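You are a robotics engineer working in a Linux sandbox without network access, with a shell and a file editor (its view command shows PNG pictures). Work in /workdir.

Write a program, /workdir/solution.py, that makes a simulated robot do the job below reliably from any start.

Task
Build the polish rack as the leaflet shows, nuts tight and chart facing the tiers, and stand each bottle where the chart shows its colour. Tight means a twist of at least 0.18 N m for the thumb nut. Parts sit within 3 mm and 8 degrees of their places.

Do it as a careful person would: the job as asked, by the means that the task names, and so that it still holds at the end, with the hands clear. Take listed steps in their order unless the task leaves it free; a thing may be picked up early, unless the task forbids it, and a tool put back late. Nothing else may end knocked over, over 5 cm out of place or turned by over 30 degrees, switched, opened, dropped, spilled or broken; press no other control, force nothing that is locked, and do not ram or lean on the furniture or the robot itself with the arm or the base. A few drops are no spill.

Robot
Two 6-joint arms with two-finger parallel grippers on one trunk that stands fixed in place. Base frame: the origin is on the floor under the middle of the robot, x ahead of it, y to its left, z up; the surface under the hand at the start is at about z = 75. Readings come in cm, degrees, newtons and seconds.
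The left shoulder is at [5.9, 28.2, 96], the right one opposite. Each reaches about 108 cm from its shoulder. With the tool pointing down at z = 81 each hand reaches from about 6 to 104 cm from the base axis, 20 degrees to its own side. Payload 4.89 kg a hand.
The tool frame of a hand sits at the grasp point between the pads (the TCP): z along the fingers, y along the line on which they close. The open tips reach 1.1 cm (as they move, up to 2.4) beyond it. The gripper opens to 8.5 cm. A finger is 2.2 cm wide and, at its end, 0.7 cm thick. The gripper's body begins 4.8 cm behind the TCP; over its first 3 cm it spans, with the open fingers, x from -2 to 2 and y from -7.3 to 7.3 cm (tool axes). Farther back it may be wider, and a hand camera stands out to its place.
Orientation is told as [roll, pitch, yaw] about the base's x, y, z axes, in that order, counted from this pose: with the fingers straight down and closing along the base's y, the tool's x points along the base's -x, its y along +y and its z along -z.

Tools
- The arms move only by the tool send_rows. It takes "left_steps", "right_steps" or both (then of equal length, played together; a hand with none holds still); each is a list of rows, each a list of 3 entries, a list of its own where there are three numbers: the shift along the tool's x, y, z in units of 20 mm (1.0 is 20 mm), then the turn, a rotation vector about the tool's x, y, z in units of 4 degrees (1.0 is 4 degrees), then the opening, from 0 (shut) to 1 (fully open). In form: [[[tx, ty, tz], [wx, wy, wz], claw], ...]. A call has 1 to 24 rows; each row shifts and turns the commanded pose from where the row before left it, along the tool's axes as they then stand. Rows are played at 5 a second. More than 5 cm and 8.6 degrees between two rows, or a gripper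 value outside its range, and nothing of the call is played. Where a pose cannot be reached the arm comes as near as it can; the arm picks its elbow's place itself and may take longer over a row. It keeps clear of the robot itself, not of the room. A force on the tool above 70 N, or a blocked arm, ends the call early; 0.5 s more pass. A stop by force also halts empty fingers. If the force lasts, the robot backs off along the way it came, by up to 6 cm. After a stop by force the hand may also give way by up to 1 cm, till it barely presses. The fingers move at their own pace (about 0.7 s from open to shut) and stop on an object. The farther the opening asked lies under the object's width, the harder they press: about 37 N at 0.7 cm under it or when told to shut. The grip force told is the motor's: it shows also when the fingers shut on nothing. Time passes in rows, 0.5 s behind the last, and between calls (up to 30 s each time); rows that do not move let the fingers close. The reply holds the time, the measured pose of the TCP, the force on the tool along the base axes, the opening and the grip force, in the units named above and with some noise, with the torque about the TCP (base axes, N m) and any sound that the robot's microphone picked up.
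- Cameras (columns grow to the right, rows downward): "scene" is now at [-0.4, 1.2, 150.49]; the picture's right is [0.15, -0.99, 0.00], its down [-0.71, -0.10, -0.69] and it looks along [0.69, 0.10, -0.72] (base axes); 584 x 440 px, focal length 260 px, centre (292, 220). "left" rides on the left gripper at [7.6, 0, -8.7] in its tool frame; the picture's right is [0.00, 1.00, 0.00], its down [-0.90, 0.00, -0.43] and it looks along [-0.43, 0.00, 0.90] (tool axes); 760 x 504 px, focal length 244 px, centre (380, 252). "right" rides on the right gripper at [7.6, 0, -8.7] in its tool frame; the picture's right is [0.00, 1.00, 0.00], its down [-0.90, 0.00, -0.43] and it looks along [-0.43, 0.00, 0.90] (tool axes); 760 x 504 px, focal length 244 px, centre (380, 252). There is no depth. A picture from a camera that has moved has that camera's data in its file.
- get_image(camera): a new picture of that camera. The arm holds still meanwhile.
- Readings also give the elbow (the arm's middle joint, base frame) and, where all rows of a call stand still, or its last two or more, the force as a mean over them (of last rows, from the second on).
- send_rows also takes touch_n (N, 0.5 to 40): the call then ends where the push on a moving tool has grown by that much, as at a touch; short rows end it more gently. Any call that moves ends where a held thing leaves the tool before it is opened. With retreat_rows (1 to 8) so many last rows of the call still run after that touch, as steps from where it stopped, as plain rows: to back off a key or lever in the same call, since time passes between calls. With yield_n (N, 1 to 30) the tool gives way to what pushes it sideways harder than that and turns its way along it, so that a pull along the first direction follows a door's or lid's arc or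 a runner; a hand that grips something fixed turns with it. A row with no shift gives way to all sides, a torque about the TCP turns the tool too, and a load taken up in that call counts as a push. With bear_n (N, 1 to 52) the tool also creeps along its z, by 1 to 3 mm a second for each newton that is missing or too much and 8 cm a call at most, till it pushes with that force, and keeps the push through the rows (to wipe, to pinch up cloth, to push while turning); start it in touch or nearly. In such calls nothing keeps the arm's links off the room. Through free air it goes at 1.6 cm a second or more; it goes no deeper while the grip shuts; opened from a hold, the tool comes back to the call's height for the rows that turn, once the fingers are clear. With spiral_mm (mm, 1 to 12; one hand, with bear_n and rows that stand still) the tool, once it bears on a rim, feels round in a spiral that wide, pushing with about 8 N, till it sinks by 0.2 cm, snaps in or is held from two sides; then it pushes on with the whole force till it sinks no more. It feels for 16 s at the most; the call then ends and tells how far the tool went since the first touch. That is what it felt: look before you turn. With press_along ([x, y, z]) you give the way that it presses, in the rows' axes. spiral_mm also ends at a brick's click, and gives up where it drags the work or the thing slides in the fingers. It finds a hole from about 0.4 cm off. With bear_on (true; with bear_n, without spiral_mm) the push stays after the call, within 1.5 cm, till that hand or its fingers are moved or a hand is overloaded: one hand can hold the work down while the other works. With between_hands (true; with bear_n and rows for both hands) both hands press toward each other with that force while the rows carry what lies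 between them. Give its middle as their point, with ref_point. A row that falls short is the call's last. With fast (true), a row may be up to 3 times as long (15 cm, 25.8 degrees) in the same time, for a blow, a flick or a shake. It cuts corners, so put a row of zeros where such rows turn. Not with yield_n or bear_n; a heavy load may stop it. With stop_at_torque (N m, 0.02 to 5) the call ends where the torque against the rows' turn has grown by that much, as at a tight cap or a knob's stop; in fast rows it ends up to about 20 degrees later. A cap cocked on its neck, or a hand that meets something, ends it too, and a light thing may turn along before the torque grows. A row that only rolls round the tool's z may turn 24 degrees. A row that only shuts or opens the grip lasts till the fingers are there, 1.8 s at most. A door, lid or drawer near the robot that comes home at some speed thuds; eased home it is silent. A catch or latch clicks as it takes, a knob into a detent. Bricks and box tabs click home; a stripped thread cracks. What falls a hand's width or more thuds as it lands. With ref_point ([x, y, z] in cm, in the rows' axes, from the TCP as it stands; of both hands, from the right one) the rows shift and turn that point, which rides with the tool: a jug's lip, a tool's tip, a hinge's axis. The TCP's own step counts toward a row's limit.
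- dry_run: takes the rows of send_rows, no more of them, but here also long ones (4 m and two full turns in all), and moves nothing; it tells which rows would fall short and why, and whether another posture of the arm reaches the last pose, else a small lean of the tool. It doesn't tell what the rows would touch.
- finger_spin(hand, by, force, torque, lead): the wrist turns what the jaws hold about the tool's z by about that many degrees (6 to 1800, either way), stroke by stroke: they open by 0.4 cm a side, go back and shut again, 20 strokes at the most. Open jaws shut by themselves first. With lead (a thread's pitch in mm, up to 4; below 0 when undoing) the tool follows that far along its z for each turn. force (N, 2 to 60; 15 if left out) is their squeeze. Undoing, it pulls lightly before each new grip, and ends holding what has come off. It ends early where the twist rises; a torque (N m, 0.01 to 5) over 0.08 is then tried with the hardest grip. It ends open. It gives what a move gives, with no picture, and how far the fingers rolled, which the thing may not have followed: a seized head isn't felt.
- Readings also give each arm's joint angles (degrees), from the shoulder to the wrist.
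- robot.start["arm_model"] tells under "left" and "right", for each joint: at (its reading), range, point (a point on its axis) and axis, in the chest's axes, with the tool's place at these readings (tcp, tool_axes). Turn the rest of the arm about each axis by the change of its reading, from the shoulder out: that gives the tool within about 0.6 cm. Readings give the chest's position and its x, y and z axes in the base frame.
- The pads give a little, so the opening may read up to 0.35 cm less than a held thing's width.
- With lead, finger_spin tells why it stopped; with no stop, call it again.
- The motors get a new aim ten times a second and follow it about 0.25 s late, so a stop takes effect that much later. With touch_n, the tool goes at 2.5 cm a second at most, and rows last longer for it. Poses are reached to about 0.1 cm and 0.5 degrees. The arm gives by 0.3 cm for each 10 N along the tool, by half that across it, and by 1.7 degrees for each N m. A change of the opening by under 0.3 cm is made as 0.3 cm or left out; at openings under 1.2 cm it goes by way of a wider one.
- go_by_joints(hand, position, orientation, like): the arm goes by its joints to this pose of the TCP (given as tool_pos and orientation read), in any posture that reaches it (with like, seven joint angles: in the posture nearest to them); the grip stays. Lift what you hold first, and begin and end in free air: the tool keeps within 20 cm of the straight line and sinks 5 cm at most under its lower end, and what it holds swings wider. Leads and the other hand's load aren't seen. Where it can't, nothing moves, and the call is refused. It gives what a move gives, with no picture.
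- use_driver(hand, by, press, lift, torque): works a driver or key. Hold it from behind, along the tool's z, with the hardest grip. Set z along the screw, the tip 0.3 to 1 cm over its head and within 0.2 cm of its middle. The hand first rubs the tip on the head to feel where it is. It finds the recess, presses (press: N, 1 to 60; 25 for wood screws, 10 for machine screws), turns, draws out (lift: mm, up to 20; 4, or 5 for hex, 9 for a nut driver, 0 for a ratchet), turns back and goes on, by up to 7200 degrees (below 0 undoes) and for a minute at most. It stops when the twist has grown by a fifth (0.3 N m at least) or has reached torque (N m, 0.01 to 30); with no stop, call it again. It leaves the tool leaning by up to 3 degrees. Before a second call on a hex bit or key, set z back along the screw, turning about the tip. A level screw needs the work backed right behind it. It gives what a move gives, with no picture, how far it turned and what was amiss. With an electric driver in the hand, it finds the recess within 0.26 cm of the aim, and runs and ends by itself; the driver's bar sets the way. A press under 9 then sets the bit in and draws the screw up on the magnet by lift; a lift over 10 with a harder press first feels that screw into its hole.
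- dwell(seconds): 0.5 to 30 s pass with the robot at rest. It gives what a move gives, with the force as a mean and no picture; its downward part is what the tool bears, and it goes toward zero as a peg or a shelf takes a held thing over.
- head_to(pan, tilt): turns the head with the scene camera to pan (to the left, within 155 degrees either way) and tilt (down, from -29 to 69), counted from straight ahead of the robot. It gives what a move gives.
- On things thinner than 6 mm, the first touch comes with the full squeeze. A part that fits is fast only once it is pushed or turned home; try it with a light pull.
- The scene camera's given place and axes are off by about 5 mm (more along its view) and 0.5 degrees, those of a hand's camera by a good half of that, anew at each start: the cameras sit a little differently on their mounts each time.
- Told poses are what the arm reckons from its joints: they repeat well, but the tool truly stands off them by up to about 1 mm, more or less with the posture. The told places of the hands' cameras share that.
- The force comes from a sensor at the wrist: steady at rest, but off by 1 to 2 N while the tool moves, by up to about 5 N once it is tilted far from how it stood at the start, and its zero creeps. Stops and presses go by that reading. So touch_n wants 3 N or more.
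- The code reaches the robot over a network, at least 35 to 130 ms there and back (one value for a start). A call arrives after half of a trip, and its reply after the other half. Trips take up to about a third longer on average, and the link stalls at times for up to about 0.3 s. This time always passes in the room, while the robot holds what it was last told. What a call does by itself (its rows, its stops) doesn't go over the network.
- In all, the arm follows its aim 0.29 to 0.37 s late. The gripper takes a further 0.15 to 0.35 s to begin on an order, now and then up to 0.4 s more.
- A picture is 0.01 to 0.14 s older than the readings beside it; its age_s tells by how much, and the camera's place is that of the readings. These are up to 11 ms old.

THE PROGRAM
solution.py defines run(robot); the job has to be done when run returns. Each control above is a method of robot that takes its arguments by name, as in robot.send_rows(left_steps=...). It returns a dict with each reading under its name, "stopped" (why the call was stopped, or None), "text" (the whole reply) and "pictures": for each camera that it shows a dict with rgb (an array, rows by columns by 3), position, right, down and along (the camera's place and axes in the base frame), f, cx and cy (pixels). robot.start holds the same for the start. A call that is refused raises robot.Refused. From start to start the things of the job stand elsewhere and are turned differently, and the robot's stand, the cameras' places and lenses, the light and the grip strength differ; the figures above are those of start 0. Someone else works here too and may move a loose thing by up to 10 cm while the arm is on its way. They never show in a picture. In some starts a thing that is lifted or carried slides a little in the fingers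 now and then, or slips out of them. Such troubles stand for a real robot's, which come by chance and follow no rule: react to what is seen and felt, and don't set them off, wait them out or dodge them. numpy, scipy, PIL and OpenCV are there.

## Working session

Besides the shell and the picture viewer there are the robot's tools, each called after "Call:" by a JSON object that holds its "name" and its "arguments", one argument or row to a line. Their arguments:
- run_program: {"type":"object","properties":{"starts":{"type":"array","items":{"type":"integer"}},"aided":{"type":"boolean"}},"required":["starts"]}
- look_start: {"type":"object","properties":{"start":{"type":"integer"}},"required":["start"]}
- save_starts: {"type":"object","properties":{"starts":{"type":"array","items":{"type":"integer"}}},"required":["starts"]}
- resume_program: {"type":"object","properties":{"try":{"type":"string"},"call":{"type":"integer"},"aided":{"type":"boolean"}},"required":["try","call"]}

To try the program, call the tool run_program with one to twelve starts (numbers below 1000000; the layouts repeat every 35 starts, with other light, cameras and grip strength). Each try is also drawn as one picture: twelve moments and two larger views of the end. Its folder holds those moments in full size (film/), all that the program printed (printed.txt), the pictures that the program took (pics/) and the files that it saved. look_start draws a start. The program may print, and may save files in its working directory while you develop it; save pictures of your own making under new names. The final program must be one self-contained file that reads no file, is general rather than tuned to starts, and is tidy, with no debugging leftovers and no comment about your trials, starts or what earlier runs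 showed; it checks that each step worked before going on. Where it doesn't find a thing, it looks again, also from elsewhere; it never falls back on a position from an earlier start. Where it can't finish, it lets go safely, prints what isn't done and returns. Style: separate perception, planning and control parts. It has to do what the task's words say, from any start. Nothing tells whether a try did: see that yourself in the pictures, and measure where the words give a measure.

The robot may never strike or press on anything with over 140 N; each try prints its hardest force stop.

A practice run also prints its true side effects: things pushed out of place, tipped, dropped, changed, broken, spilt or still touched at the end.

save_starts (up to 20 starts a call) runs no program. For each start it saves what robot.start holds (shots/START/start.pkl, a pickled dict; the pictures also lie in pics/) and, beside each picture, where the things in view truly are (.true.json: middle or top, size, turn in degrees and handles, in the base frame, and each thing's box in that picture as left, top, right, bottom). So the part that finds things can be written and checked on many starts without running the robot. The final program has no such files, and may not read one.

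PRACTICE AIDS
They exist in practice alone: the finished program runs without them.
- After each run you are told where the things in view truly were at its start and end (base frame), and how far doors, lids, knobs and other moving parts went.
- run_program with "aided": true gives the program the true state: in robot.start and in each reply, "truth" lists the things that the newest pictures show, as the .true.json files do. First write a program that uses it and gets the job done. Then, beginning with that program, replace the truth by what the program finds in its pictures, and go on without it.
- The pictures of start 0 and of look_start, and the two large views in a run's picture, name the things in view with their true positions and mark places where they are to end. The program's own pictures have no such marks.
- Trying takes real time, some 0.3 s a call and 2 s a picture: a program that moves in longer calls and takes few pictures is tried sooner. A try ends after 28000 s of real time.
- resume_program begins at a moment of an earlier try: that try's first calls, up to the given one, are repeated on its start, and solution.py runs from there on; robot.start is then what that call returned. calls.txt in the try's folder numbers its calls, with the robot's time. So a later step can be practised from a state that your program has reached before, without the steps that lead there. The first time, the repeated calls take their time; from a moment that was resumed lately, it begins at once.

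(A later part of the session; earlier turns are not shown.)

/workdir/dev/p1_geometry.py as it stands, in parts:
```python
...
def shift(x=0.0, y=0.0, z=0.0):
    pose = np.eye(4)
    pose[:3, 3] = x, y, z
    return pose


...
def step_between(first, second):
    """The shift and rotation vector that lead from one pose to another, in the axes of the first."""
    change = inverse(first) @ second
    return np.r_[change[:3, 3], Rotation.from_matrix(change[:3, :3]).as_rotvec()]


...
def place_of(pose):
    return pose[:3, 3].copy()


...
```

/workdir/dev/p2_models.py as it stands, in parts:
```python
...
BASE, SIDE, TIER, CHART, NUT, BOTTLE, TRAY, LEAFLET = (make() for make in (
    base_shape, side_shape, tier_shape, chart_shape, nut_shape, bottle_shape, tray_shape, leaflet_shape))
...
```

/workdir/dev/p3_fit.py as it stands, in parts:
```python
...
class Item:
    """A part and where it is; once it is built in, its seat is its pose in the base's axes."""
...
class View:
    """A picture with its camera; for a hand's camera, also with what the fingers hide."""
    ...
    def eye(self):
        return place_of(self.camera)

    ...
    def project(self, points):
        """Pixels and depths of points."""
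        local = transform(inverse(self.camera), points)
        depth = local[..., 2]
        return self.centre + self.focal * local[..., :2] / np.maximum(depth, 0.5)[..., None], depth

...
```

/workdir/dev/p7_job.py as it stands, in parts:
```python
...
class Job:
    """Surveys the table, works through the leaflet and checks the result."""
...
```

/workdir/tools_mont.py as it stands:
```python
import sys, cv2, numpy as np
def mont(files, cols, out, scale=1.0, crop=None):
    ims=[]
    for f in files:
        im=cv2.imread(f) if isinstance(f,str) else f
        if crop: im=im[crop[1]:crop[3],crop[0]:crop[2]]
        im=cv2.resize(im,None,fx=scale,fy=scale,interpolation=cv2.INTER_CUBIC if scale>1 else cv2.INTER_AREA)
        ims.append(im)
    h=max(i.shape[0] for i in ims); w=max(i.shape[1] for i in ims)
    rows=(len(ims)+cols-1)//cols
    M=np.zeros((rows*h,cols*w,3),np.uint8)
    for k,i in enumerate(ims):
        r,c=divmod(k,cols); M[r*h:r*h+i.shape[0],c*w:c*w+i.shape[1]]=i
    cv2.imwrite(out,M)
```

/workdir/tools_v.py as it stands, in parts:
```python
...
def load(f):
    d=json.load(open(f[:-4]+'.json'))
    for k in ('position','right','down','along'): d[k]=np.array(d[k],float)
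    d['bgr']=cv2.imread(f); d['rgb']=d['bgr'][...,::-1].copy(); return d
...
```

```bash
cd /workdir && for n in 2 4; do echo START$n; grep -A22 survey runs/013_start$n/log.txt | grep -E "nut|tray|leaflet"; cut -c1-180 runs/013_start$n/log.txt | grep -v "track_rack True" | awk '/left nut/,0' | head -42; done
```

```text
START2
    nut [62.46, -29.81, 75.9] [0.0, -0.0, -0.01] s=0.87
    nut [68.97, -26.61, 75.9] [0.0, -0.0, -0.02] s=0.90
    tray [64.48, 33.17, 75.9] [0.0, 0.0, 3.0] s=0.00
    tray [66.53, -23.45, 75.9] [0.0, 0.0, 0.0] s=0.00
    leaflet [80.12, -18.69, 75.0] [0.0, 30.3, 1.13] s=0.00 cpu45
[203 429s] >attempt ===== left nut
[203 429s]  plan nut [62.46, -29.81, 75.9] [0.0, -0.0, -0.01] s=0.87 left c=0.0 w=2.6 ['yaw 45 lean 0 gap 1.8', 'yaw 90 lean 0 gap 1.1'] 
[208 440s]  sighting nut 0.00 
[208 440s]  confirm False nut [62.52, -29.68, 75.9] [-0.0, -0.0, 44.68] s=0.92 moved [0.13, 0.06, 0.0, -0.0, 0.0, -0.31] 
[208 440s] >lose nut [62.52, -29.68, 75.9] [-0.0, -0.0, 44.68] s=0.92
[208 440s] !!attempt the nut is not where it was
[208 440s] >recover .
[208 440s] >attempt ===== left nut
[208 440s] >search [ 62.5 -29.7  76.9]
[215 451s]  find_lacking True lacking [] 
[215 451s]  search True cpu2
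[215 451s]  plan nut [62.51, -29.77, 75.9] [0.0, -0.0, 0.01] s=0.85 left c=0.0 w=2.6 ['yaw 45 lean 0 gap 1.9', 'yaw 90 lean 0 gap 1.1'] 
[220 464s]  sighting nut 0.00 
[220 464s]  confirm False nut [62.51, -29.67, 75.9] [-0.0, -0.0, 44.96] s=0.92 moved [0.07, 0.08, 0.0, 0.0, 0.0, -0.05] 
[220 464s] >lose nut [62.51, -29.67, 75.9] [-0.0, -0.0, 44.96] s=0.92
[220 464s] !!attempt the nut is not where it was
[220 464s] >recover .
[220 464s] >attempt ===== left nut
[220 464s] >search [ 62.5 -29.7  76.8]
[227 476s]  find_lacking True lacking [] 
[227 476s]  search True cpu2
[227 476s]  plan nut [62.52, -29.77, 75.9] [0.0, -0.0, -0.01] s=0.87 left c=0.0 w=2.6 ['yaw 45 lean 0 gap 1.9', 'yaw 90 lean 0 gap 1.1'] 
[232 488s]  sighting nut 0.00 
[232 488s]  confirm False nut [62.54, -29.7, 75.9] [-0.0, -0.0, 44.79] s=0.91 moved [0.06, 0.03, 0.0, 0.0, 0.0, -0.2] 
[232 488s] >lose nut [62.54, -29.7, 75.9] [-0.0, -0.0, 44.79] s=0.91
[232 488s] !!attempt the nut is not where it was
[232 488s] >recover .
[232 488s] >attempt ===== left nut
[232 488s] >search [ 62.5 -29.7  76.9]
[239 499s]  find_lacking True lacking [] 
[239 499s]  search True cpu2
[239 499s]  plan nut [62.56, -29.78, 75.9] [0.0, -0.0, -0.0] s=0.77 left c=0.0 w=2.6 ['yaw 45 lean 0 gap 1.9', 'yaw 90 lean 0 gap 1.1'] 
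[244 512s]  sighting nut 0.00 
[244 512s]  confirm False nut [62.56, -29.69, 75.9] [-0.0, 0.0, 44.66] s=0.91 moved [0.06, 0.07, 0.0, 0.0, 0.0, -0.34] 
[244 512s] >lose nut [62.56, -29.69, 75.9] [-0.0, 0.0, 44.66] s=0.91
[244 512s] !!attempt the nut is not where it was
[244 512s] >recover .
[244 512s] >attempt ===== left nut
[244 512s] >search [ 62.6 -29.7  76.8]
[251 526s]  find_lacking True lacking [] 
[251 526s]  search True cpu3
[251 526s]  plan nut [62.52, -29.8, 75.9] [0.0, -0.0, 0.0] s=0.91 left c=0.0 w=2.6 ['yaw 45 lean 0 gap 1.9', 'yaw 90 lean 0 gap 1.1'] 
START4
    nut [61.98, -29.54, 75.9] [0.0, 0.0, 0.0] s=0.89
    nut [72.96, -30.79, 75.9] [0.0, -0.0, 0.01] s=0.89
    tray [66.41, 35.2, 75.9] [0.0, 0.0, 171.0] s=0.00
    tray [65.89, -18.85, 75.9] [0.0, 0.0, 0.0] s=0.00
    leaflet [79.98, -18.79, 75.0] [0.0, 29.96, 0.07] s=0.00 cpu45
[479 870s] >attempt ===== left nut
[479 870s]  plan nut NO PLAN gap 0.2 goals 1 
[479 870s]  plan bottle green [66.51, -30.47, 75.9] [-0.0, 0.0, 0.14] s=0.73 ASIDE right c=0.0 w=1.6 ['yaw 0 lean 12 gap 1.6', 'yaw 0 lean 12 gap 2.0'] 
[483 876s]  confirm True bottle green [66.48, -30.48, 75.9] [-0.0, 0.0, 0.14] s=0.74 moved [-0.03, -0.01, 0.0, 0.0, -0.0, -0.0] 
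[487 884s]  take F[-0.1, 0.3, 0.3] M[-0.04, 0.01, 0.0] o1.72 
[489 886s]  measure_load slip [0.3, -0.02, -0.18, 0.01, 2.37, -0.0] s=0.88 F[-0.2, 0.1, 0.9] M[-0.01, 0.03, 0.01] o1.72 
[491 890s]  follow STOP stopped in row 7 (right hand): the force on the tool changed by as muc F[0.1, 0.6, 0.7] M[-0.07, 0.08, -0.01] o1.72 
[491 890s]  lower_to h=-0.17 F[0.1, 0.6, 0.7] M[-0.07, 0.08, -0.01] o1.72 
[493 893s] >attempt ===== left nut
[493 893s]  plan nut NO PLAN gap 0.2 goals 1 
[493 893s]  plan bottle pink [73.52, -24.04, 75.9] [-0.0, 0.0, -0.06] s=0.79 ASIDE right c=0.0 w=1.6 ['yaw -0 lean 12 gap 2.0', 'yaw 0 lean 12 gap 2.0'] 
[497 897s]  confirm True bottle pink [73.55, -24.04, 75.9] [-0.0, 0.0, -0.06] s=0.79 moved [0.03, -0.01, -0.0, 0.0, -0.0, 0.0] 
[497 897s]  sighting green bottle 0.22 
[501 904s]  take F[-0.2, 0.5, 0.3] M[-0.07, 0.01, -0.01] o1.72 
[503 907s]  measure_load slip [0.08, 0.01, 0.03, 0.0, -0.01, -0.0] s=0.76 F[-0.2, 0.2, 1.0] M[0.0, 0.04, 0.01] o1.72 
[505 910s]  follow STOP stopped in row 6 (right hand): the force on the tool changed by as muc F[0.2, 0.7, 1.8] M[-0.08, 0.06, 0.01] o1.72 
[505 910s]  lower_to h=0.01 F[0.2, 0.7, 1.8] M[-0.08, 0.06, 0.01] o1.72 
[507 912s] >attempt ===== left nut
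[507 912s]  plan nut NO PLAN gap 0.2 goals 1 
[507 912s]  plan nut NO PLAN gap -0.3 goals 1 
[507 912s] >lose nut [72.96, -30.79, 75.9] [0.0, -0.0, 0.01] s=0.89
[507 912s] !!attempt there is no way to take the nut
[507 912s] >recover .
[507 912s] >attempt ===== left nut
[507 912s] >search [ 73.  -30.8  76.9]
[513 922s]  find_lacking True lacking [] 
[513 922s]  search True 
[513 922s]  plan nut NO PLAN gap 0.2 goals 1 
[513 922s]  plan nut NO PLAN gap -0.3 goals 1 
[513 922s] >lose nut [72.93, -30.79, 75.9] [0.0, -0.0, 0.01] s=0.84
[513 922s] !!attempt there is no way to take the nut
[513 922s] >recover .
[513 922s] >attempt ===== left nut
[513 922s] >search [ 72.9 -30.8  76.9]
[519 932s]  find_lacking True lacking [] 
[519 932s]  search True 
[519 932s]  plan nut NO PLAN gap 0.2 goals 1 
[519 932s]  plan nut NO PLAN gap -0.3 goals 1 
[519 932s] >lose nut [72.96, -30.78, 75.9] [0.0, -0.0, -0.02] s=0.85
[519 932s] !!attempt there is no way to take the nut
[519 932s] >recover .
[519 932s] >attempt ===== left nut
```

```bash
cd /workdir && cat > tools_run.py <<'EOF'
# offline access to a dev run: R=Run('013_start5'); R.view(call), R.scene(call), R.job(call)
exec(open('/workdir/devlib.py').read())
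SH={s.name:s for s in (BASE,SIDE,TIER,CHART,NUT,BOTTLE,TRAY,LEAFLET)}
class Run:
    def __init__(s,name):
        s.dir=f'/workdir/runs/{name}'; s.tape=pickle.load(open(s.dir+'/tape.pkl','rb'))
        try: s.states=pickle.load(open(s.dir+'/states.pkl','rb'))
        except FileNotFoundError: s.states=[]
    def state(s,call): return ([x for x in s.states if x['call']<=call] or s.states[:1])[-1]
    def readings(s,call):
        r={}
        for _,_,x in s.tape[:call+1]:
            if isinstance(x,dict): r.update(x)
        return r
    def job(s,call):
        import types
        j=Job(types.SimpleNamespace(start=s.readings(call),Refused=Exception)); st=s.state(call)
        j.scene.items=[Item(SH[a],p.copy(),c,seat=se) for a,p,c,se in st['items']]
        for a,(e,t) in zip(j.arms,st['mounts']): a.mount.error=e; a.mount.table_tone=t
        return j
    def pics(s): return [i for i,(n,k,r) in enumerate(s.tape) if n=='get_image']
    def view(s,call,job=None):
        from PIL import Image
        job=job or s.job(call); side=s.tape[call][1]['camera']; j=s.job(call); arm=getattr(j,side)
        f=glob.glob(f'{s.dir}/pics/{call:03d}_{side}.png')[0]; d=dict(s.tape[call][2]['pictures'][side]); d['rgb']=np.array(Image.open(f).convert('RGB'))
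        v=View(d,getattr(job,side).mount,arm.pose,arm.opening); v.side=side; v.call=call; return v
def crop(v,P,half=110,zoom=2):
    c=v.project(np.array([P]))[0][0].astype(int); im=np.clip(v.rgb[...,::-1],0,255).astype(np.uint8)
    im=cv2.copyMakeBorder(im,400,400,400,400,cv2.BORDER_CONSTANT); c=np.clip(c,-200,900)+400
    return cv2.resize(im[c[1]-half:c[1]+half,c[0]-half:c[0]+half],None,fx=zoom,fy=zoom,interpolation=cv2.INTER_CUBIC)
def sheet(ims,cols,name='/workdir/tmp/a.png'):
    h=max(i.shape[0] for i in ims); w=max(i.shape[1] for i in ims); rows=-(-len(ims)//cols); o=np.zeros((rows*h,cols*w,3),np.uint8)
    for k,i in enumerate(ims): o[k//cols*h:k//cols*h+i.shape[0],k%cols*w:k%cols*w+i.shape[1]]=i
    cv2.imwrite(name,o)
def sp(T): return (step_between(np.eye(4),T)*[1,1,1,57.3,57.3,57.3]).round(2).tolist()
EOF
cat > tmp/u1.py <<'EOF'
exec(open('/workdir/tools_run.py').read())
R=Run('013_start5')
print([c for c in R.pics() if c>395])
sheet([crop(v:=R.view(c),place_of(v.tool@shift(z=3))) for c in (400,406,410,413,417,424,441,464)],4)
EOF
python3 tmp/u1.py
```

```text
[396, 398, 400, 406, 410, 413, 417, 420, 424, 427, 433, 435, 441, 445, 448, 454, 456, 458, 464, 468, 471, 475, 478, 483, 485, 487]Traceback (most recent call last):
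  File "/workdir/tmp/u1.py", line 4, in <module>
    sheet([crop(v:=R.view(c),place_of(v.tool@shift(z=3))) for c in (400,406,410,413,417,424,441,464)],4)
                   ~~~~~~^^^
  File "<string>", line 25, in view
IndexError: list index out of range
```

View /workdir/tmp/a.png

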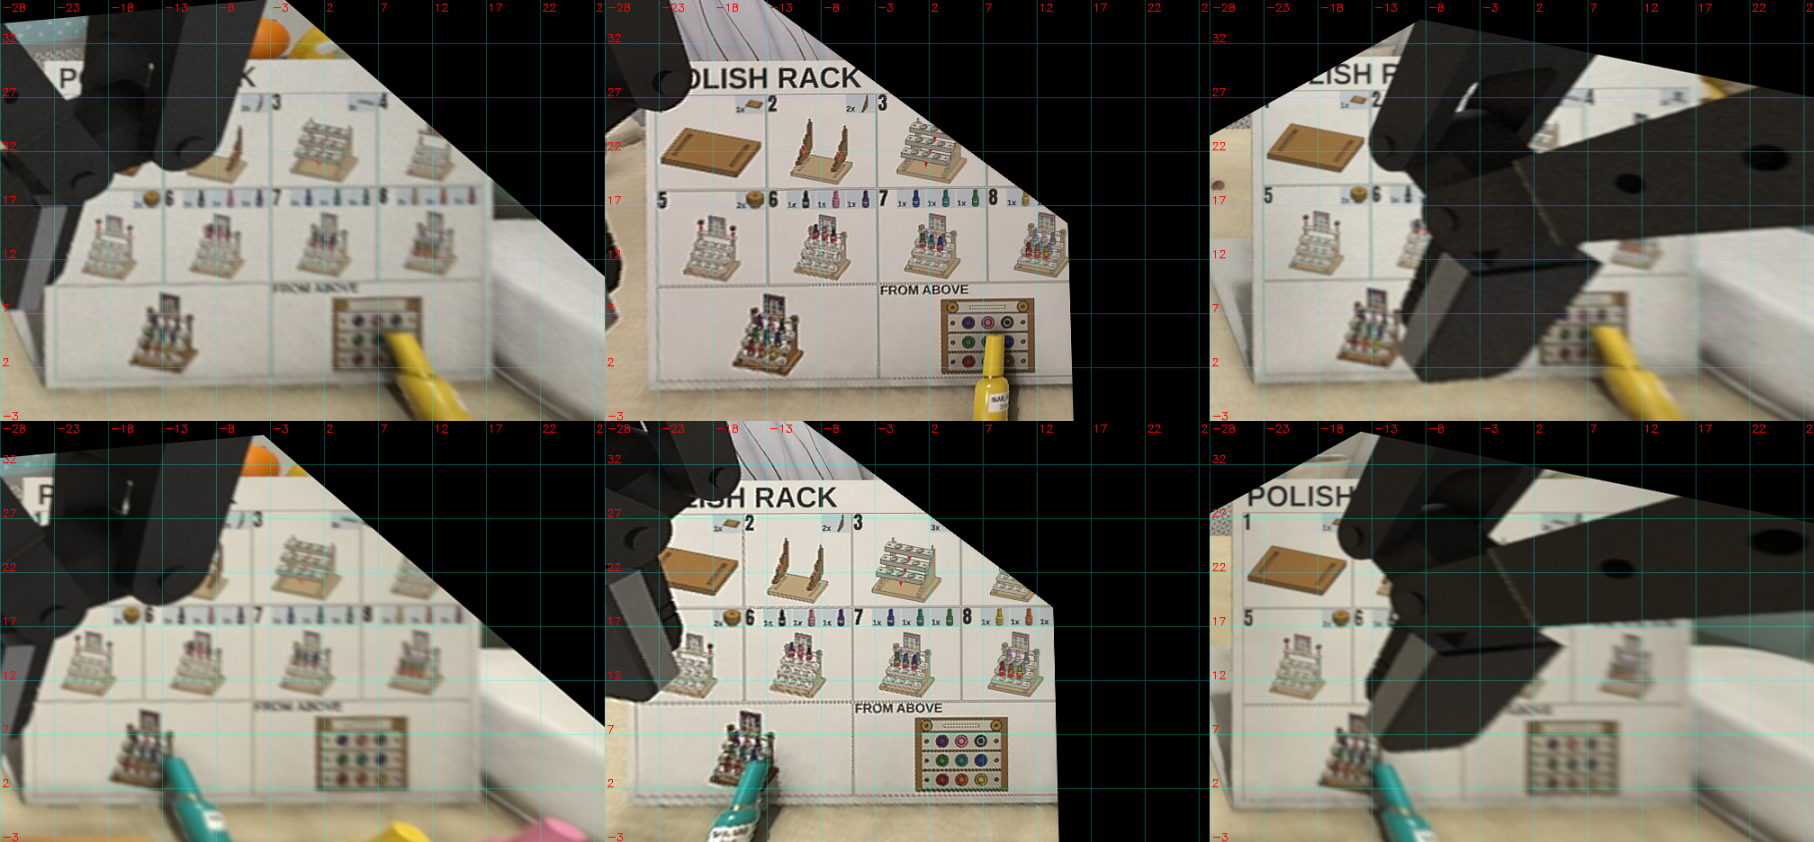

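```bash
cd /workdir && ls runs/013_start5/pics | wc -l; ls runs/013_start5/pics | grep png | tr '\n' ' '; ls runs/013_start5 runs/013_start5/film; head -c 600 runs/013_start5/pics/$(ls runs/013_start5/pics | head -1); df -h /workdir | tail -1
```

```text
214
000_left.png 000_right.png 000_scene.png 002_left.png 004_right.png 008_left.png 012_left.png 014_left.png 016_left.png 019_left.png 021_left.png 025_right.png 028_right.png 030_right.png 032_right.png 035_right.png 037_right.png 041_left.png 043_left.png 051_left.png 058_left.png 061_left.png 063_left.png 070_left.png 079_left.png 082_left.png 084_left.png 091_left.png 098_left.png 100_left.png 102_left.png 109_left.png 116_left.png 118_left.png 120_left.png 127_left.png 134_left.png 138_right.png 140_right.png 148_right.png 154_right.png 158_right.png 160_right.png 167_right.png 236_right.png 238_right.png 240_right.png 247_right.png 312_right.png 314_right.png 316_right.png 318_right.png 321_right.png 323_right.png 329_right.png 334_right.png 336_right.png 338_right.png 346_right.png 350_right.png 353_right.png 360_right.png 362_right.png 364_right.png 371_right.png 377_right.png 379_right.png 381_right.png 388_right.png 393_right.png 395_right.png 397_right.png 403_right.png 408_right.png 410_right.png 412_right.png 419_right.png 425_right.png 427_right.png 429_right.png 436_right.png 442_right.png 444_right.png 446_right.png 453_right.png 457_right.png 460_right.png 464_right.png 468_right.png 472_right.png 475_right.png 481_right.png 483_right.png 489_right.png 494_right.png 497_right.png 503_right.png 505_right.png 508_right.png 514_right.png 518_right.png 521_right.png 526_right.png 529_right.png 534_right.png 536_right.png 538_right.png runs/013_start5:
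calls.txt
film
film.png
log.txt
pics
printed.txt
solution.py
states.pkl
tape.pkl

runs/013_start5/film:
00_0s.png
01_42s.png
02_97s.png
03_157s.png
04_200s.png
05_290s.png
06_362s.png
07_502s.png
08_623s.png
09_859s.png
10_1005s.png
11_1134s.png
{"position": [48.88, 23.93, 108.7], "right": [-0.001, 1.0, 0.0016], "down": [0.9028, 0.0003, 0.43], "along": [0.43, 0.0019, -0.9028], "f": 243.5, "cx": 380.0, "cy": 252.0, "age_s": 0.031}/dev/vda        252G  2.0G   80G   3% /
```

```bash
cd /workdir && python3 - <<'EOF'
p='tools_run.py'; s=open(p).read()
s=s.replace("f=glob.glob(f'{s.dir}/pics/{call:03d}_{side}.png')[0];","f=sorted(glob.glob(f'{s.dir}/pics/*.png'),key=lambda f:int(os.path.basename(f).split('_')[0]))[3+s.pics().index(call)];")
open(p,'w').write(s)
EOF
python3 tmp/u1.py; grep -c . runs/013_start5/calls.txt; sed -n 44,50p runs/013_start5/calls.txt
```

```text
[396, 398, 400, 406, 410, 413, 417, 420, 424, 427, 433, 435, 441, 445, 448, 454, 456, 458, 464, 468, 471, 475, 478, 483, 485, 487]
488
44 95.0 s send_rows
45 96.8 s send_rows
46 99.1 s send_rows
47 100.6 s send_rows
48 100.6 s get_image
49 104.5 s send_rows
50 104.5 s get_image
```

View /workdir/tmp/a.png

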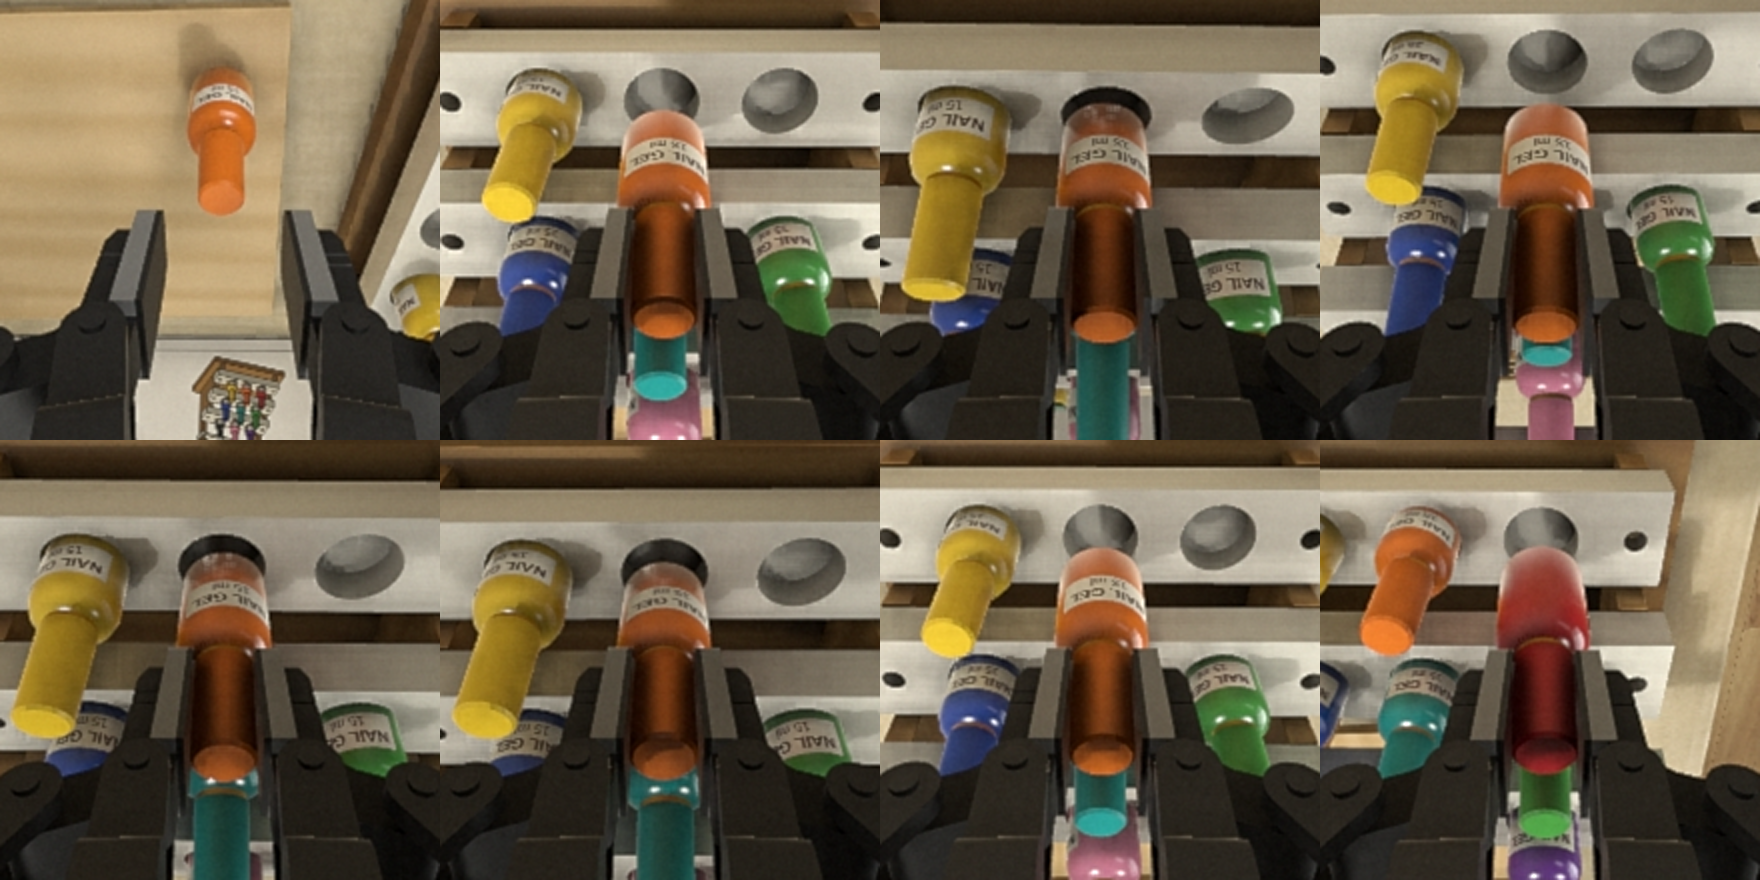

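```bash
cd /workdir && grep -h -E "measure_load|=====" runs/013_start[024]/log.txt | cut -c1-90 | awk '/=====/{n=$0; next} {print substr(n,index(n,"=====")+6), $0}' | grep -v "nut" | cut -c1-110; cut -c1-180 runs/013_start4/log.txt | awk '/right nut/,/left nut/' | head -60; python3 -c "
import json
d=json.load(open('shots/0/pics/000_scene.true.json')); d=d if isinstance(d,list) else d['things']
for t in d: print(t['name'],t.get('size'))" | sort | uniq
```

```text
right side [43 96s]  measure_load slip [-0.02, 0.02, 0.03, -0.02, 0.01, 0.08] s=0.89 F[-0.9, 0.7, -0.
left side [59 123s]  measure_load slip [-0.02, -0.02, 0.09, -0.0, 0.12, 0.04] s=0.91 F[0.5, 0.2, -0.
bottom tier [76 167s]  measure_load slip [0.02, -0.08, 0.03, 0.05, 0.0, 0.0] s=0.91 F[0.0, 0.3, -0.2] 
middle tier [105 210s]  measure_load slip [0.03, -0.05, 0.01, 0.0, 0.0, 0.06] s=0.93 F[0.3, 0.2, -1.1]
top tier [128 265s]  measure_load slip [0.02, -0.01, 0.05, 0.05, 0.0, 0.01] s=0.93 F[0.3, 0.6, -0.1
chart [145 294s]  measure_load slip [0.01, -0.06, -0.07, 0.12, 0.02, 0.08] s=0.75 F[0.4, -0.2, -
right side [42 90s]  measure_load slip [-0.01, 0.06, -0.01, -0.02, 0.11, 0.06] s=0.77 F[0.2, 0.1, 0.0
left side [59 120s]  measure_load slip [0.06, 0.06, -0.0, -0.02, -0.29, 0.03] s=0.80 F[0.3, 0.1, -0.
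bottom tier [75 146s]  measure_load slip [-0.03, 0.03, 0.03, -0.12, 0.0, 0.15] s=0.93 F[-0.5, 0.3, -0.
middle tier [91 171s]  measure_load slip [-0.07, 0.05, -0.03, 0.05, -0.0, 0.04] s=0.92 F[0.4, -0.1, 0.
top tier [107 197s]  measure_load slip [-0.09, 0.01, -0.04, -0.13, -0.01, -0.11] s=0.94 F[-0.6, -0.
chart [124 226s]  measure_load slip [-0.06, -0.05, -0.01, 0.02, 0.01, 0.06] s=0.87 F[0.0, -0.1, 
right side [42 94s]  measure_load slip [0.0, 0.02, -0.0, 0.01, 0.0, -0.12] s=0.88 F[-0.2, -0.3, -1.0]
left side [58 119s]  measure_load slip [0.01, 0.01, -0.05, 0.01, -0.0, -0.04] s=0.92 F[-0.3, -0.3, -
bottom tier [75 161s]  measure_load slip [-0.07, -0.05, -0.02, -0.0, 0.0, 0.06] s=0.95 F[0.2, -0.1, -1
middle tier [91 188s]  measure_load slip [-0.06, 0.03, -0.09, -0.0, -0.0, 0.21] s=0.96 F[-0.2, -0.1, -
top tier [107 216s]  measure_load slip [-0.07, 0.01, -0.01, 0.12, 0.0, -0.22] s=0.96 F[-1.4, 0.0, -
chart [124 244s]  measure_load slip [-0.02, 0.11, 0.47, 1.38, 0.09, -0.0] s=0.82 F[-0.5, 0.3, 0.
[130 253s] >attempt ===== right nut
[130 253s]  plan nut [61.98, -29.54, 75.9] [0.0, 0.0, 0.0] s=0.89 right c=0.0 w=2.6 ['yaw 15 lean 0 gap 1.4', 'yaw 89 lean 0 gap 1.1'] 
[134 260s]  confirm True nut [62.04, -29.51, 75.9] [0.0, -0.0, 14.89] s=0.89 moved [0.06, 0.0, -0.0, 0.0, -0.0, -0.11] 
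[138 268s]  take F[-0.4, 0.5, -0.4] M[-0.07, -0.06, 0.0] o2.60 
[141 275s]  measure_load slip [0.16, 0.03, -0.08, 0.0, 0.0, 0.0] s=0.97 F[-0.1, -0.2, -0.1] M[0.0, -0.04, 0.0] o2.60 
[141 275s]  track_rack True [0.02, 0.0, -0.03, -0.0, 0.0, 0.12] 
[143 278s]  follow STOP stopped in row 5 (right hand): the force on the tool changed by as muc F[-0.7, 0.0, 1.5] M[0.0, -0.08, 0.01] o2.60 
[143 278s]  lower_to h=1.31 F[-0.7, 0.0, 1.5] M[0.0, -0.08, 0.01] o2.60 
[146 287s]  start_nut False off [-0.05, -0.02, 1.29, -0.07, -0.09, -45.12] 
[149 293s]  measure_load slip [0.12, 0.03, -0.08, 0.0, 0.0, 0.0] s=0.92 F[-0.8, 0.3, 0.4] M[-0.04, -0.11, 0.01] o2.60 
[149 293s]  track_rack True [0.07, 0.02, 0.08, 0.0, 0.0, -0.04] 
[151 297s]  follow STOP stopped in row 7 (right hand): the force on the tool changed by as muc F[-1.3, 0.1, 1.2] M[0.0, -0.07, 0.02] o2.60 
[151 297s]  lower_to h=0.43 F[-1.3, 0.1, 1.2] M[0.0, -0.07, 0.02] o2.60 
[152 300s]  start_nut True off [0.04, -0.01, 0.4, -0.07, -0.09, -44.88] 
[200 447s]  follow STOP stopped in row 3 (right hand): the torque grew by the amount asked; th F[-1.2, 0.1, 0.6] M[-0.01, -0.05, -0.14] o2.60 
[208 459s]  tighten 0.100 z=93.56 F[-0.6, 0.2, 0.4] M[-0.03, -0.09, 0.11] o2.69 
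[210 463s]  follow STOP stopped in row 3 (right hand): the torque grew by the amount asked; th F[-0.2, 0.2, 0.8] M[-0.07, -0.03, -0.1] o2.69 
[221 479s]  tighten 0.180 z=93.58 F[0.0, 0.4, 0.3] M[-0.04, -0.04, 0.19] o2.65 
[223 482s]  follow STOP stopped in row 2 (right hand): the torque grew by the amount asked; th F[-0.2, 0.2, 0.3] M[-0.03, -0.04, -0.05] o2.69 
[236 500s]  tighten 0.145 z=93.48 F[-0.2, 0.3, 0.7] M[-0.04, -0.05, 0.16] o2.69 
[238 504s]  follow STOP stopped in row 2 (right hand): the torque grew by the amount asked; th F[-1.3, -0.2, 0.5] M[-0.02, -0.07, -0.04] o2.69 
[252 524s]  tighten 0.120 z=93.50 F[-0.3, 0.0, 0.2] M[-0.02, -0.08, 0.14] o2.60 
[254 528s]  follow STOP stopped in row 2 (right hand): the torque grew by the amount asked; th F[-0.4, 0.1, 0.5] M[-0.03, -0.01, -0.03] o2.65 
[267 546s]  tighten 0.190 z=93.48 F[-0.1, 0.4, 0.3] M[-0.02, -0.07, 0.21] o2.69 
[269 550s]  follow STOP stopped in row 2 (right hand): the torque grew by the amount asked; th F[-1.0, 0.0, 0.7] M[-0.03, -0.06, 0.0] o2.65 
[282 568s]  tighten 0.170 z=93.52 F[0.0, 0.2, 0.4] M[-0.04, -0.05, 0.19] o2.69 
[284 572s]  follow STOP stopped in row 2 (right hand): the torque grew by the amount asked; th F[-0.7, 0.2, 0.5] M[-0.05, -0.04, 0.02] o2.60 
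[294 586s]  tighten 0.070 z=93.42 F[-0.8, 0.3, 0.4] M[-0.06, -0.11, 0.09] o2.69 
[296 590s]  follow STOP stopped in row 2 (right hand): the torque grew by the amount asked; th F[-0.1, -0.1, 0.1] M[-0.07, -0.06, 0.01] o2.65 
[306 604s]  tighten 0.140 z=93.43 F[-0.4, 0.3, 0.4] M[-0.04, -0.08, 0.16] o2.69 
[308 608s]  follow STOP stopped in row 2 (right hand): the torque grew by the amount asked; th F[-0.1, 0.5, 0.3] M[-0.04, -0.04, -0.05] o2.60 
[318 622s]  tighten 0.070 z=93.46 F[0.2, 0.7, 0.1] M[-0.08, -0.06, 0.09] o2.69 
[320 626s]  follow STOP stopped in row 2 (right hand): the torque grew by the amount asked; th F[-0.5, 0.3, 0.2] M[-0.07, -0.08, -0.06] o2.60 
[331 642s]  tighten 0.200 z=93.38 F[-0.6, 0.3, 0.1] M[-0.06, -0.08, 0.22] o2.69 
[333 646s]  follow STOP stopped in row 2 (right hand): the torque grew by the amount asked; th F[0.8, 0.3, -0.2] M[-0.05, -0.13, -0.1] o2.60 
[343 660s]  tighten 0.170 z=93.33 F[-0.3, 0.6, 0.3] M[-0.03, -0.07, 0.19] o2.69 
[345 664s]  follow STOP stopped in row 2 (right hand): the torque grew by the amount asked; th F[-1.3, -0.3, 0.1] M[-0.01, -0.04, -0.04] o2.60 
[356 680s]  tighten 0.120 z=93.36 F[-0.6, 0.0, 0.4] M[-0.02, -0.06, 0.14] o2.69 
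[358 684s]  follow STOP stopped in row 2 (right hand): the torque grew by the amount asked; th F[-0.9, 0.2, 0.6] M[-0.08, -0.11, -0.1] o2.60 
[370 701s]  tighten 0.110 z=93.41 F[-0.4, 0.4, 0.1] M[-0.07, -0.07, 0.13] o2.69 
[372 705s]  follow STOP stopped in row 3 (right hand): the torque grew by the amount asked; th F[-0.4, 0.5, 0.6] M[-0.08, -0.03, 0.02] o2.65 
[383 721s]  tighten 0.150 z=93.35 F[-0.1, 0.6, 0.4] M[-0.08, -0.05, 0.17] o2.69 
[385 725s]  follow STOP stopped in row 3 (right hand): the torque grew by the amount asked; th F[-0.5, 0.2, 0.2] M[-0.07, -0.07, 0.0] o2.60 
[397 742s]  tighten 0.150 z=93.33 F[-0.5, -0.1, 0.2] M[0.0, -0.1, 0.17] o2.69 
[399 747s]  follow STOP stopped in row 3 (right hand): the torque grew by the amount asked; th F[0.3, -0.3, 0.4] M[0.02, -0.06, 0.03] o2.60 
[412 766s]  tighten 0.190 z=93.30 F[-1.1, -0.7, 0.3] M[-0.05, -0.1, 0.21] o2.69 
[414 771s]  follow STOP stopped in row 3 (right hand): the torque grew by the amount asked; th F[-0.1, 0.1, 0.3] M[0.01, -0.05, 0.0] o2.65 
[424 786s]  tighten 0.220 z=93.31 F[-0.6, -0.5, 0.1] M[-0.08, -0.04, 0.24] o2.65 
[426 790s]  follow STOP stopped in row 3 (right hand): the torque grew by the amount asked; th F[0.3, 0.1, 0.2] M[-0.03, -0.06, 0.01] o2.65 
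[437 807s]  tighten 0.200 z=93.28 F[-1.0, -0.3, 0.0] M[-0.01, -0.08, 0.22] o2.69 
[439 811s]  follow STOP stopped in row 3 (right hand): the torque grew by the amount asked; th F[-1.1, 0.5, 0.2] M[0.05, -0.08, -0.06] o2.60 
[451 829s]  tighten 0.180 z=93.15 F[-0.4, 0.4, 0.4] M[-0.02, -0.06, 0.2] o2.69 
[453 833s]  follow STOP stopped in row 3 (right hand): the torque grew by the amount asked; th F[1.0, 0.1, 0.4] M[-0.05, 0.03, -0.04] o2.60 
[464 849s]  tighten 0.220 z=93.17 F[-0.4, 0.4, 0.2] M[-0.02, -0.03, 0.24] o2.65 
[466 853s]  follow STOP stopped in row 3 (right hand): the torque grew by the amount asked; th F[-0.7, 0.1, 0.5] M[0.02, 0.03, -0.04] o2.60 
[476 868s]  tighten 0.300 z=93.17 F[0.1, 0.0, 0.6] M[-0.01, 0.0, 0.32] o2.65 
[479 870s]  track_rack True [0.08, 0.02, -0.09, 0.0, -0.0, -0.78] 
[479 870s]  sighting nut 0.90 
[479 870s] >attempt ===== left nut
bottle tier [19.0, 4.2, 2.0]
colour chart [19.0, 2.6, 10.5]
gel polish bottle [2.8, 2.8, 7.2]
slotted rack base [22.0, 17.6, 1.6]
stepped side [1.2, 16.4, 16.3]
```

```bash
cd /workdir && cat > tmp/u2.py <<'EOF'
exec(open('/workdir/tools_run.py').read())
ims=[]
R=Run('013_start0')
for c in (84,86,93,95): ims.append(R.view(c).rgb[...,::-1].astype(np.uint8))
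for c in range(87,92): r=R.tape[c][2]; print(c,r['text'][:400].replace('\n',' | '))
R=Run('013_start2')
print([c for c in R.pics() if 203<c<210])
for c in (206,208): ims.append(R.view(c).rgb[...,::-1].astype(np.uint8))
sheet(ims,2)
EOF
python3 tmp/u2.py
```

```text
87 time: 184.1 | left_tool_pos: [65.75, 35.43, 84.02] | left_orientation: [-0.2, 0.1, -3.7] | left_ft_force: [0.3, 0.7, 0.2] | left_ft_torque: [-0.09, 0.06, 0.03] | left_gripper_width: 5.8 | left_grip_force: 0.0 | left_joint angles: [-6.7, 26.7, 0.0, 104.4, 130.9, 89.8, -10.4] | left_elbow: [24.99, 43.49, 134.01] | right_tool_pos: [52.79, -35.61, 108.98] | right_orientation: [0.2, 0.1, 0.1] | right_ft_force: [1.2, -0.8, 0
88 time: 187.1 | left_tool_pos: [65.75, 35.4, 78.46] | left_orientation: [-0.2, 0.1, -4.2] | left_ft_force: [0.1, 0.6, 0.7] | left_ft_torque: [-0.07, 0.0, 0.02] | left_gripper_width: 5.8 | left_grip_force: 0.0 | left_joint angles: [-6.7, 32.1, 0.0, 106.2, 138.2, 89.8, -10.9] | left_elbow: [28.49, 43.89, 132.0] | right_tool_pos: [52.8, -35.6, 108.98] | right_orientation: [0.2, 0.1, 0.1] | right_ft_force: [1.4, -0.8, 0.1] | r
89 time: 188.4 | left_tool_pos: [65.75, 35.4, 78.46] | left_orientation: [-0.2, 0.1, -4.2] | left_ft_force: [0.6, 0.4, 0.6] | left_mean force: [0.22, 0.51, 0.47] | left_ft_torque: [-0.05, 0.08, 0.02] | left_gripper_width: 3.4 | left_grip_force: 0.1 | left_joint angles: [-6.7, 32.1, 0.0, 106.3, 138.2, 89.8, -10.9] | left_elbow: [28.49, 43.89, 132.0] | right_tool_pos: [52.8, -35.59, 108.98] | right_orientation: [0.2, 0.1, 0
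90 time: 190.0 | left_tool_pos: [65.75, 35.4, 78.46] | left_orientation: [-0.2, 0.1, -4.2] | left_ft_force: [-0.2, 0.5, 0.7] | left_mean force: [0.26, 0.52, 0.49] | left_ft_torque: [-0.07, -0.03, 0.03] | left_gripper_width: 5.8 | left_grip_force: 0.1 | left_joint angles: [-6.7, 32.1, 0.0, 106.3, 138.2, 89.8, -10.9] | left_elbow: [28.49, 43.89, 132.0] | right_tool_pos: [52.8, -35.59, 108.98] | right_orientation: [0.2, 0.1,
91 time: 191.3 | left_tool_pos: [65.74, 35.41, 83.99] | left_orientation: [-0.2, 0.0, -4.2] | left_ft_force: [0.3, 0.4, -0.1] | left_ft_torque: [-0.05, 0.04, -0.01] | left_gripper_width: 5.8 | left_grip_force: 0.0 | left_joint angles: [-6.7, 26.7, 0.0, 104.5, 131.1, 89.8, -10.9] | left_elbow: [24.99, 43.5, 134.01] | right_tool_pos: [52.8, -35.59, 108.98] | right_orientation: [0.2, 0.1, 0.1] | right_ft_force: [1.3, -0.6, -
[206, 208]
```

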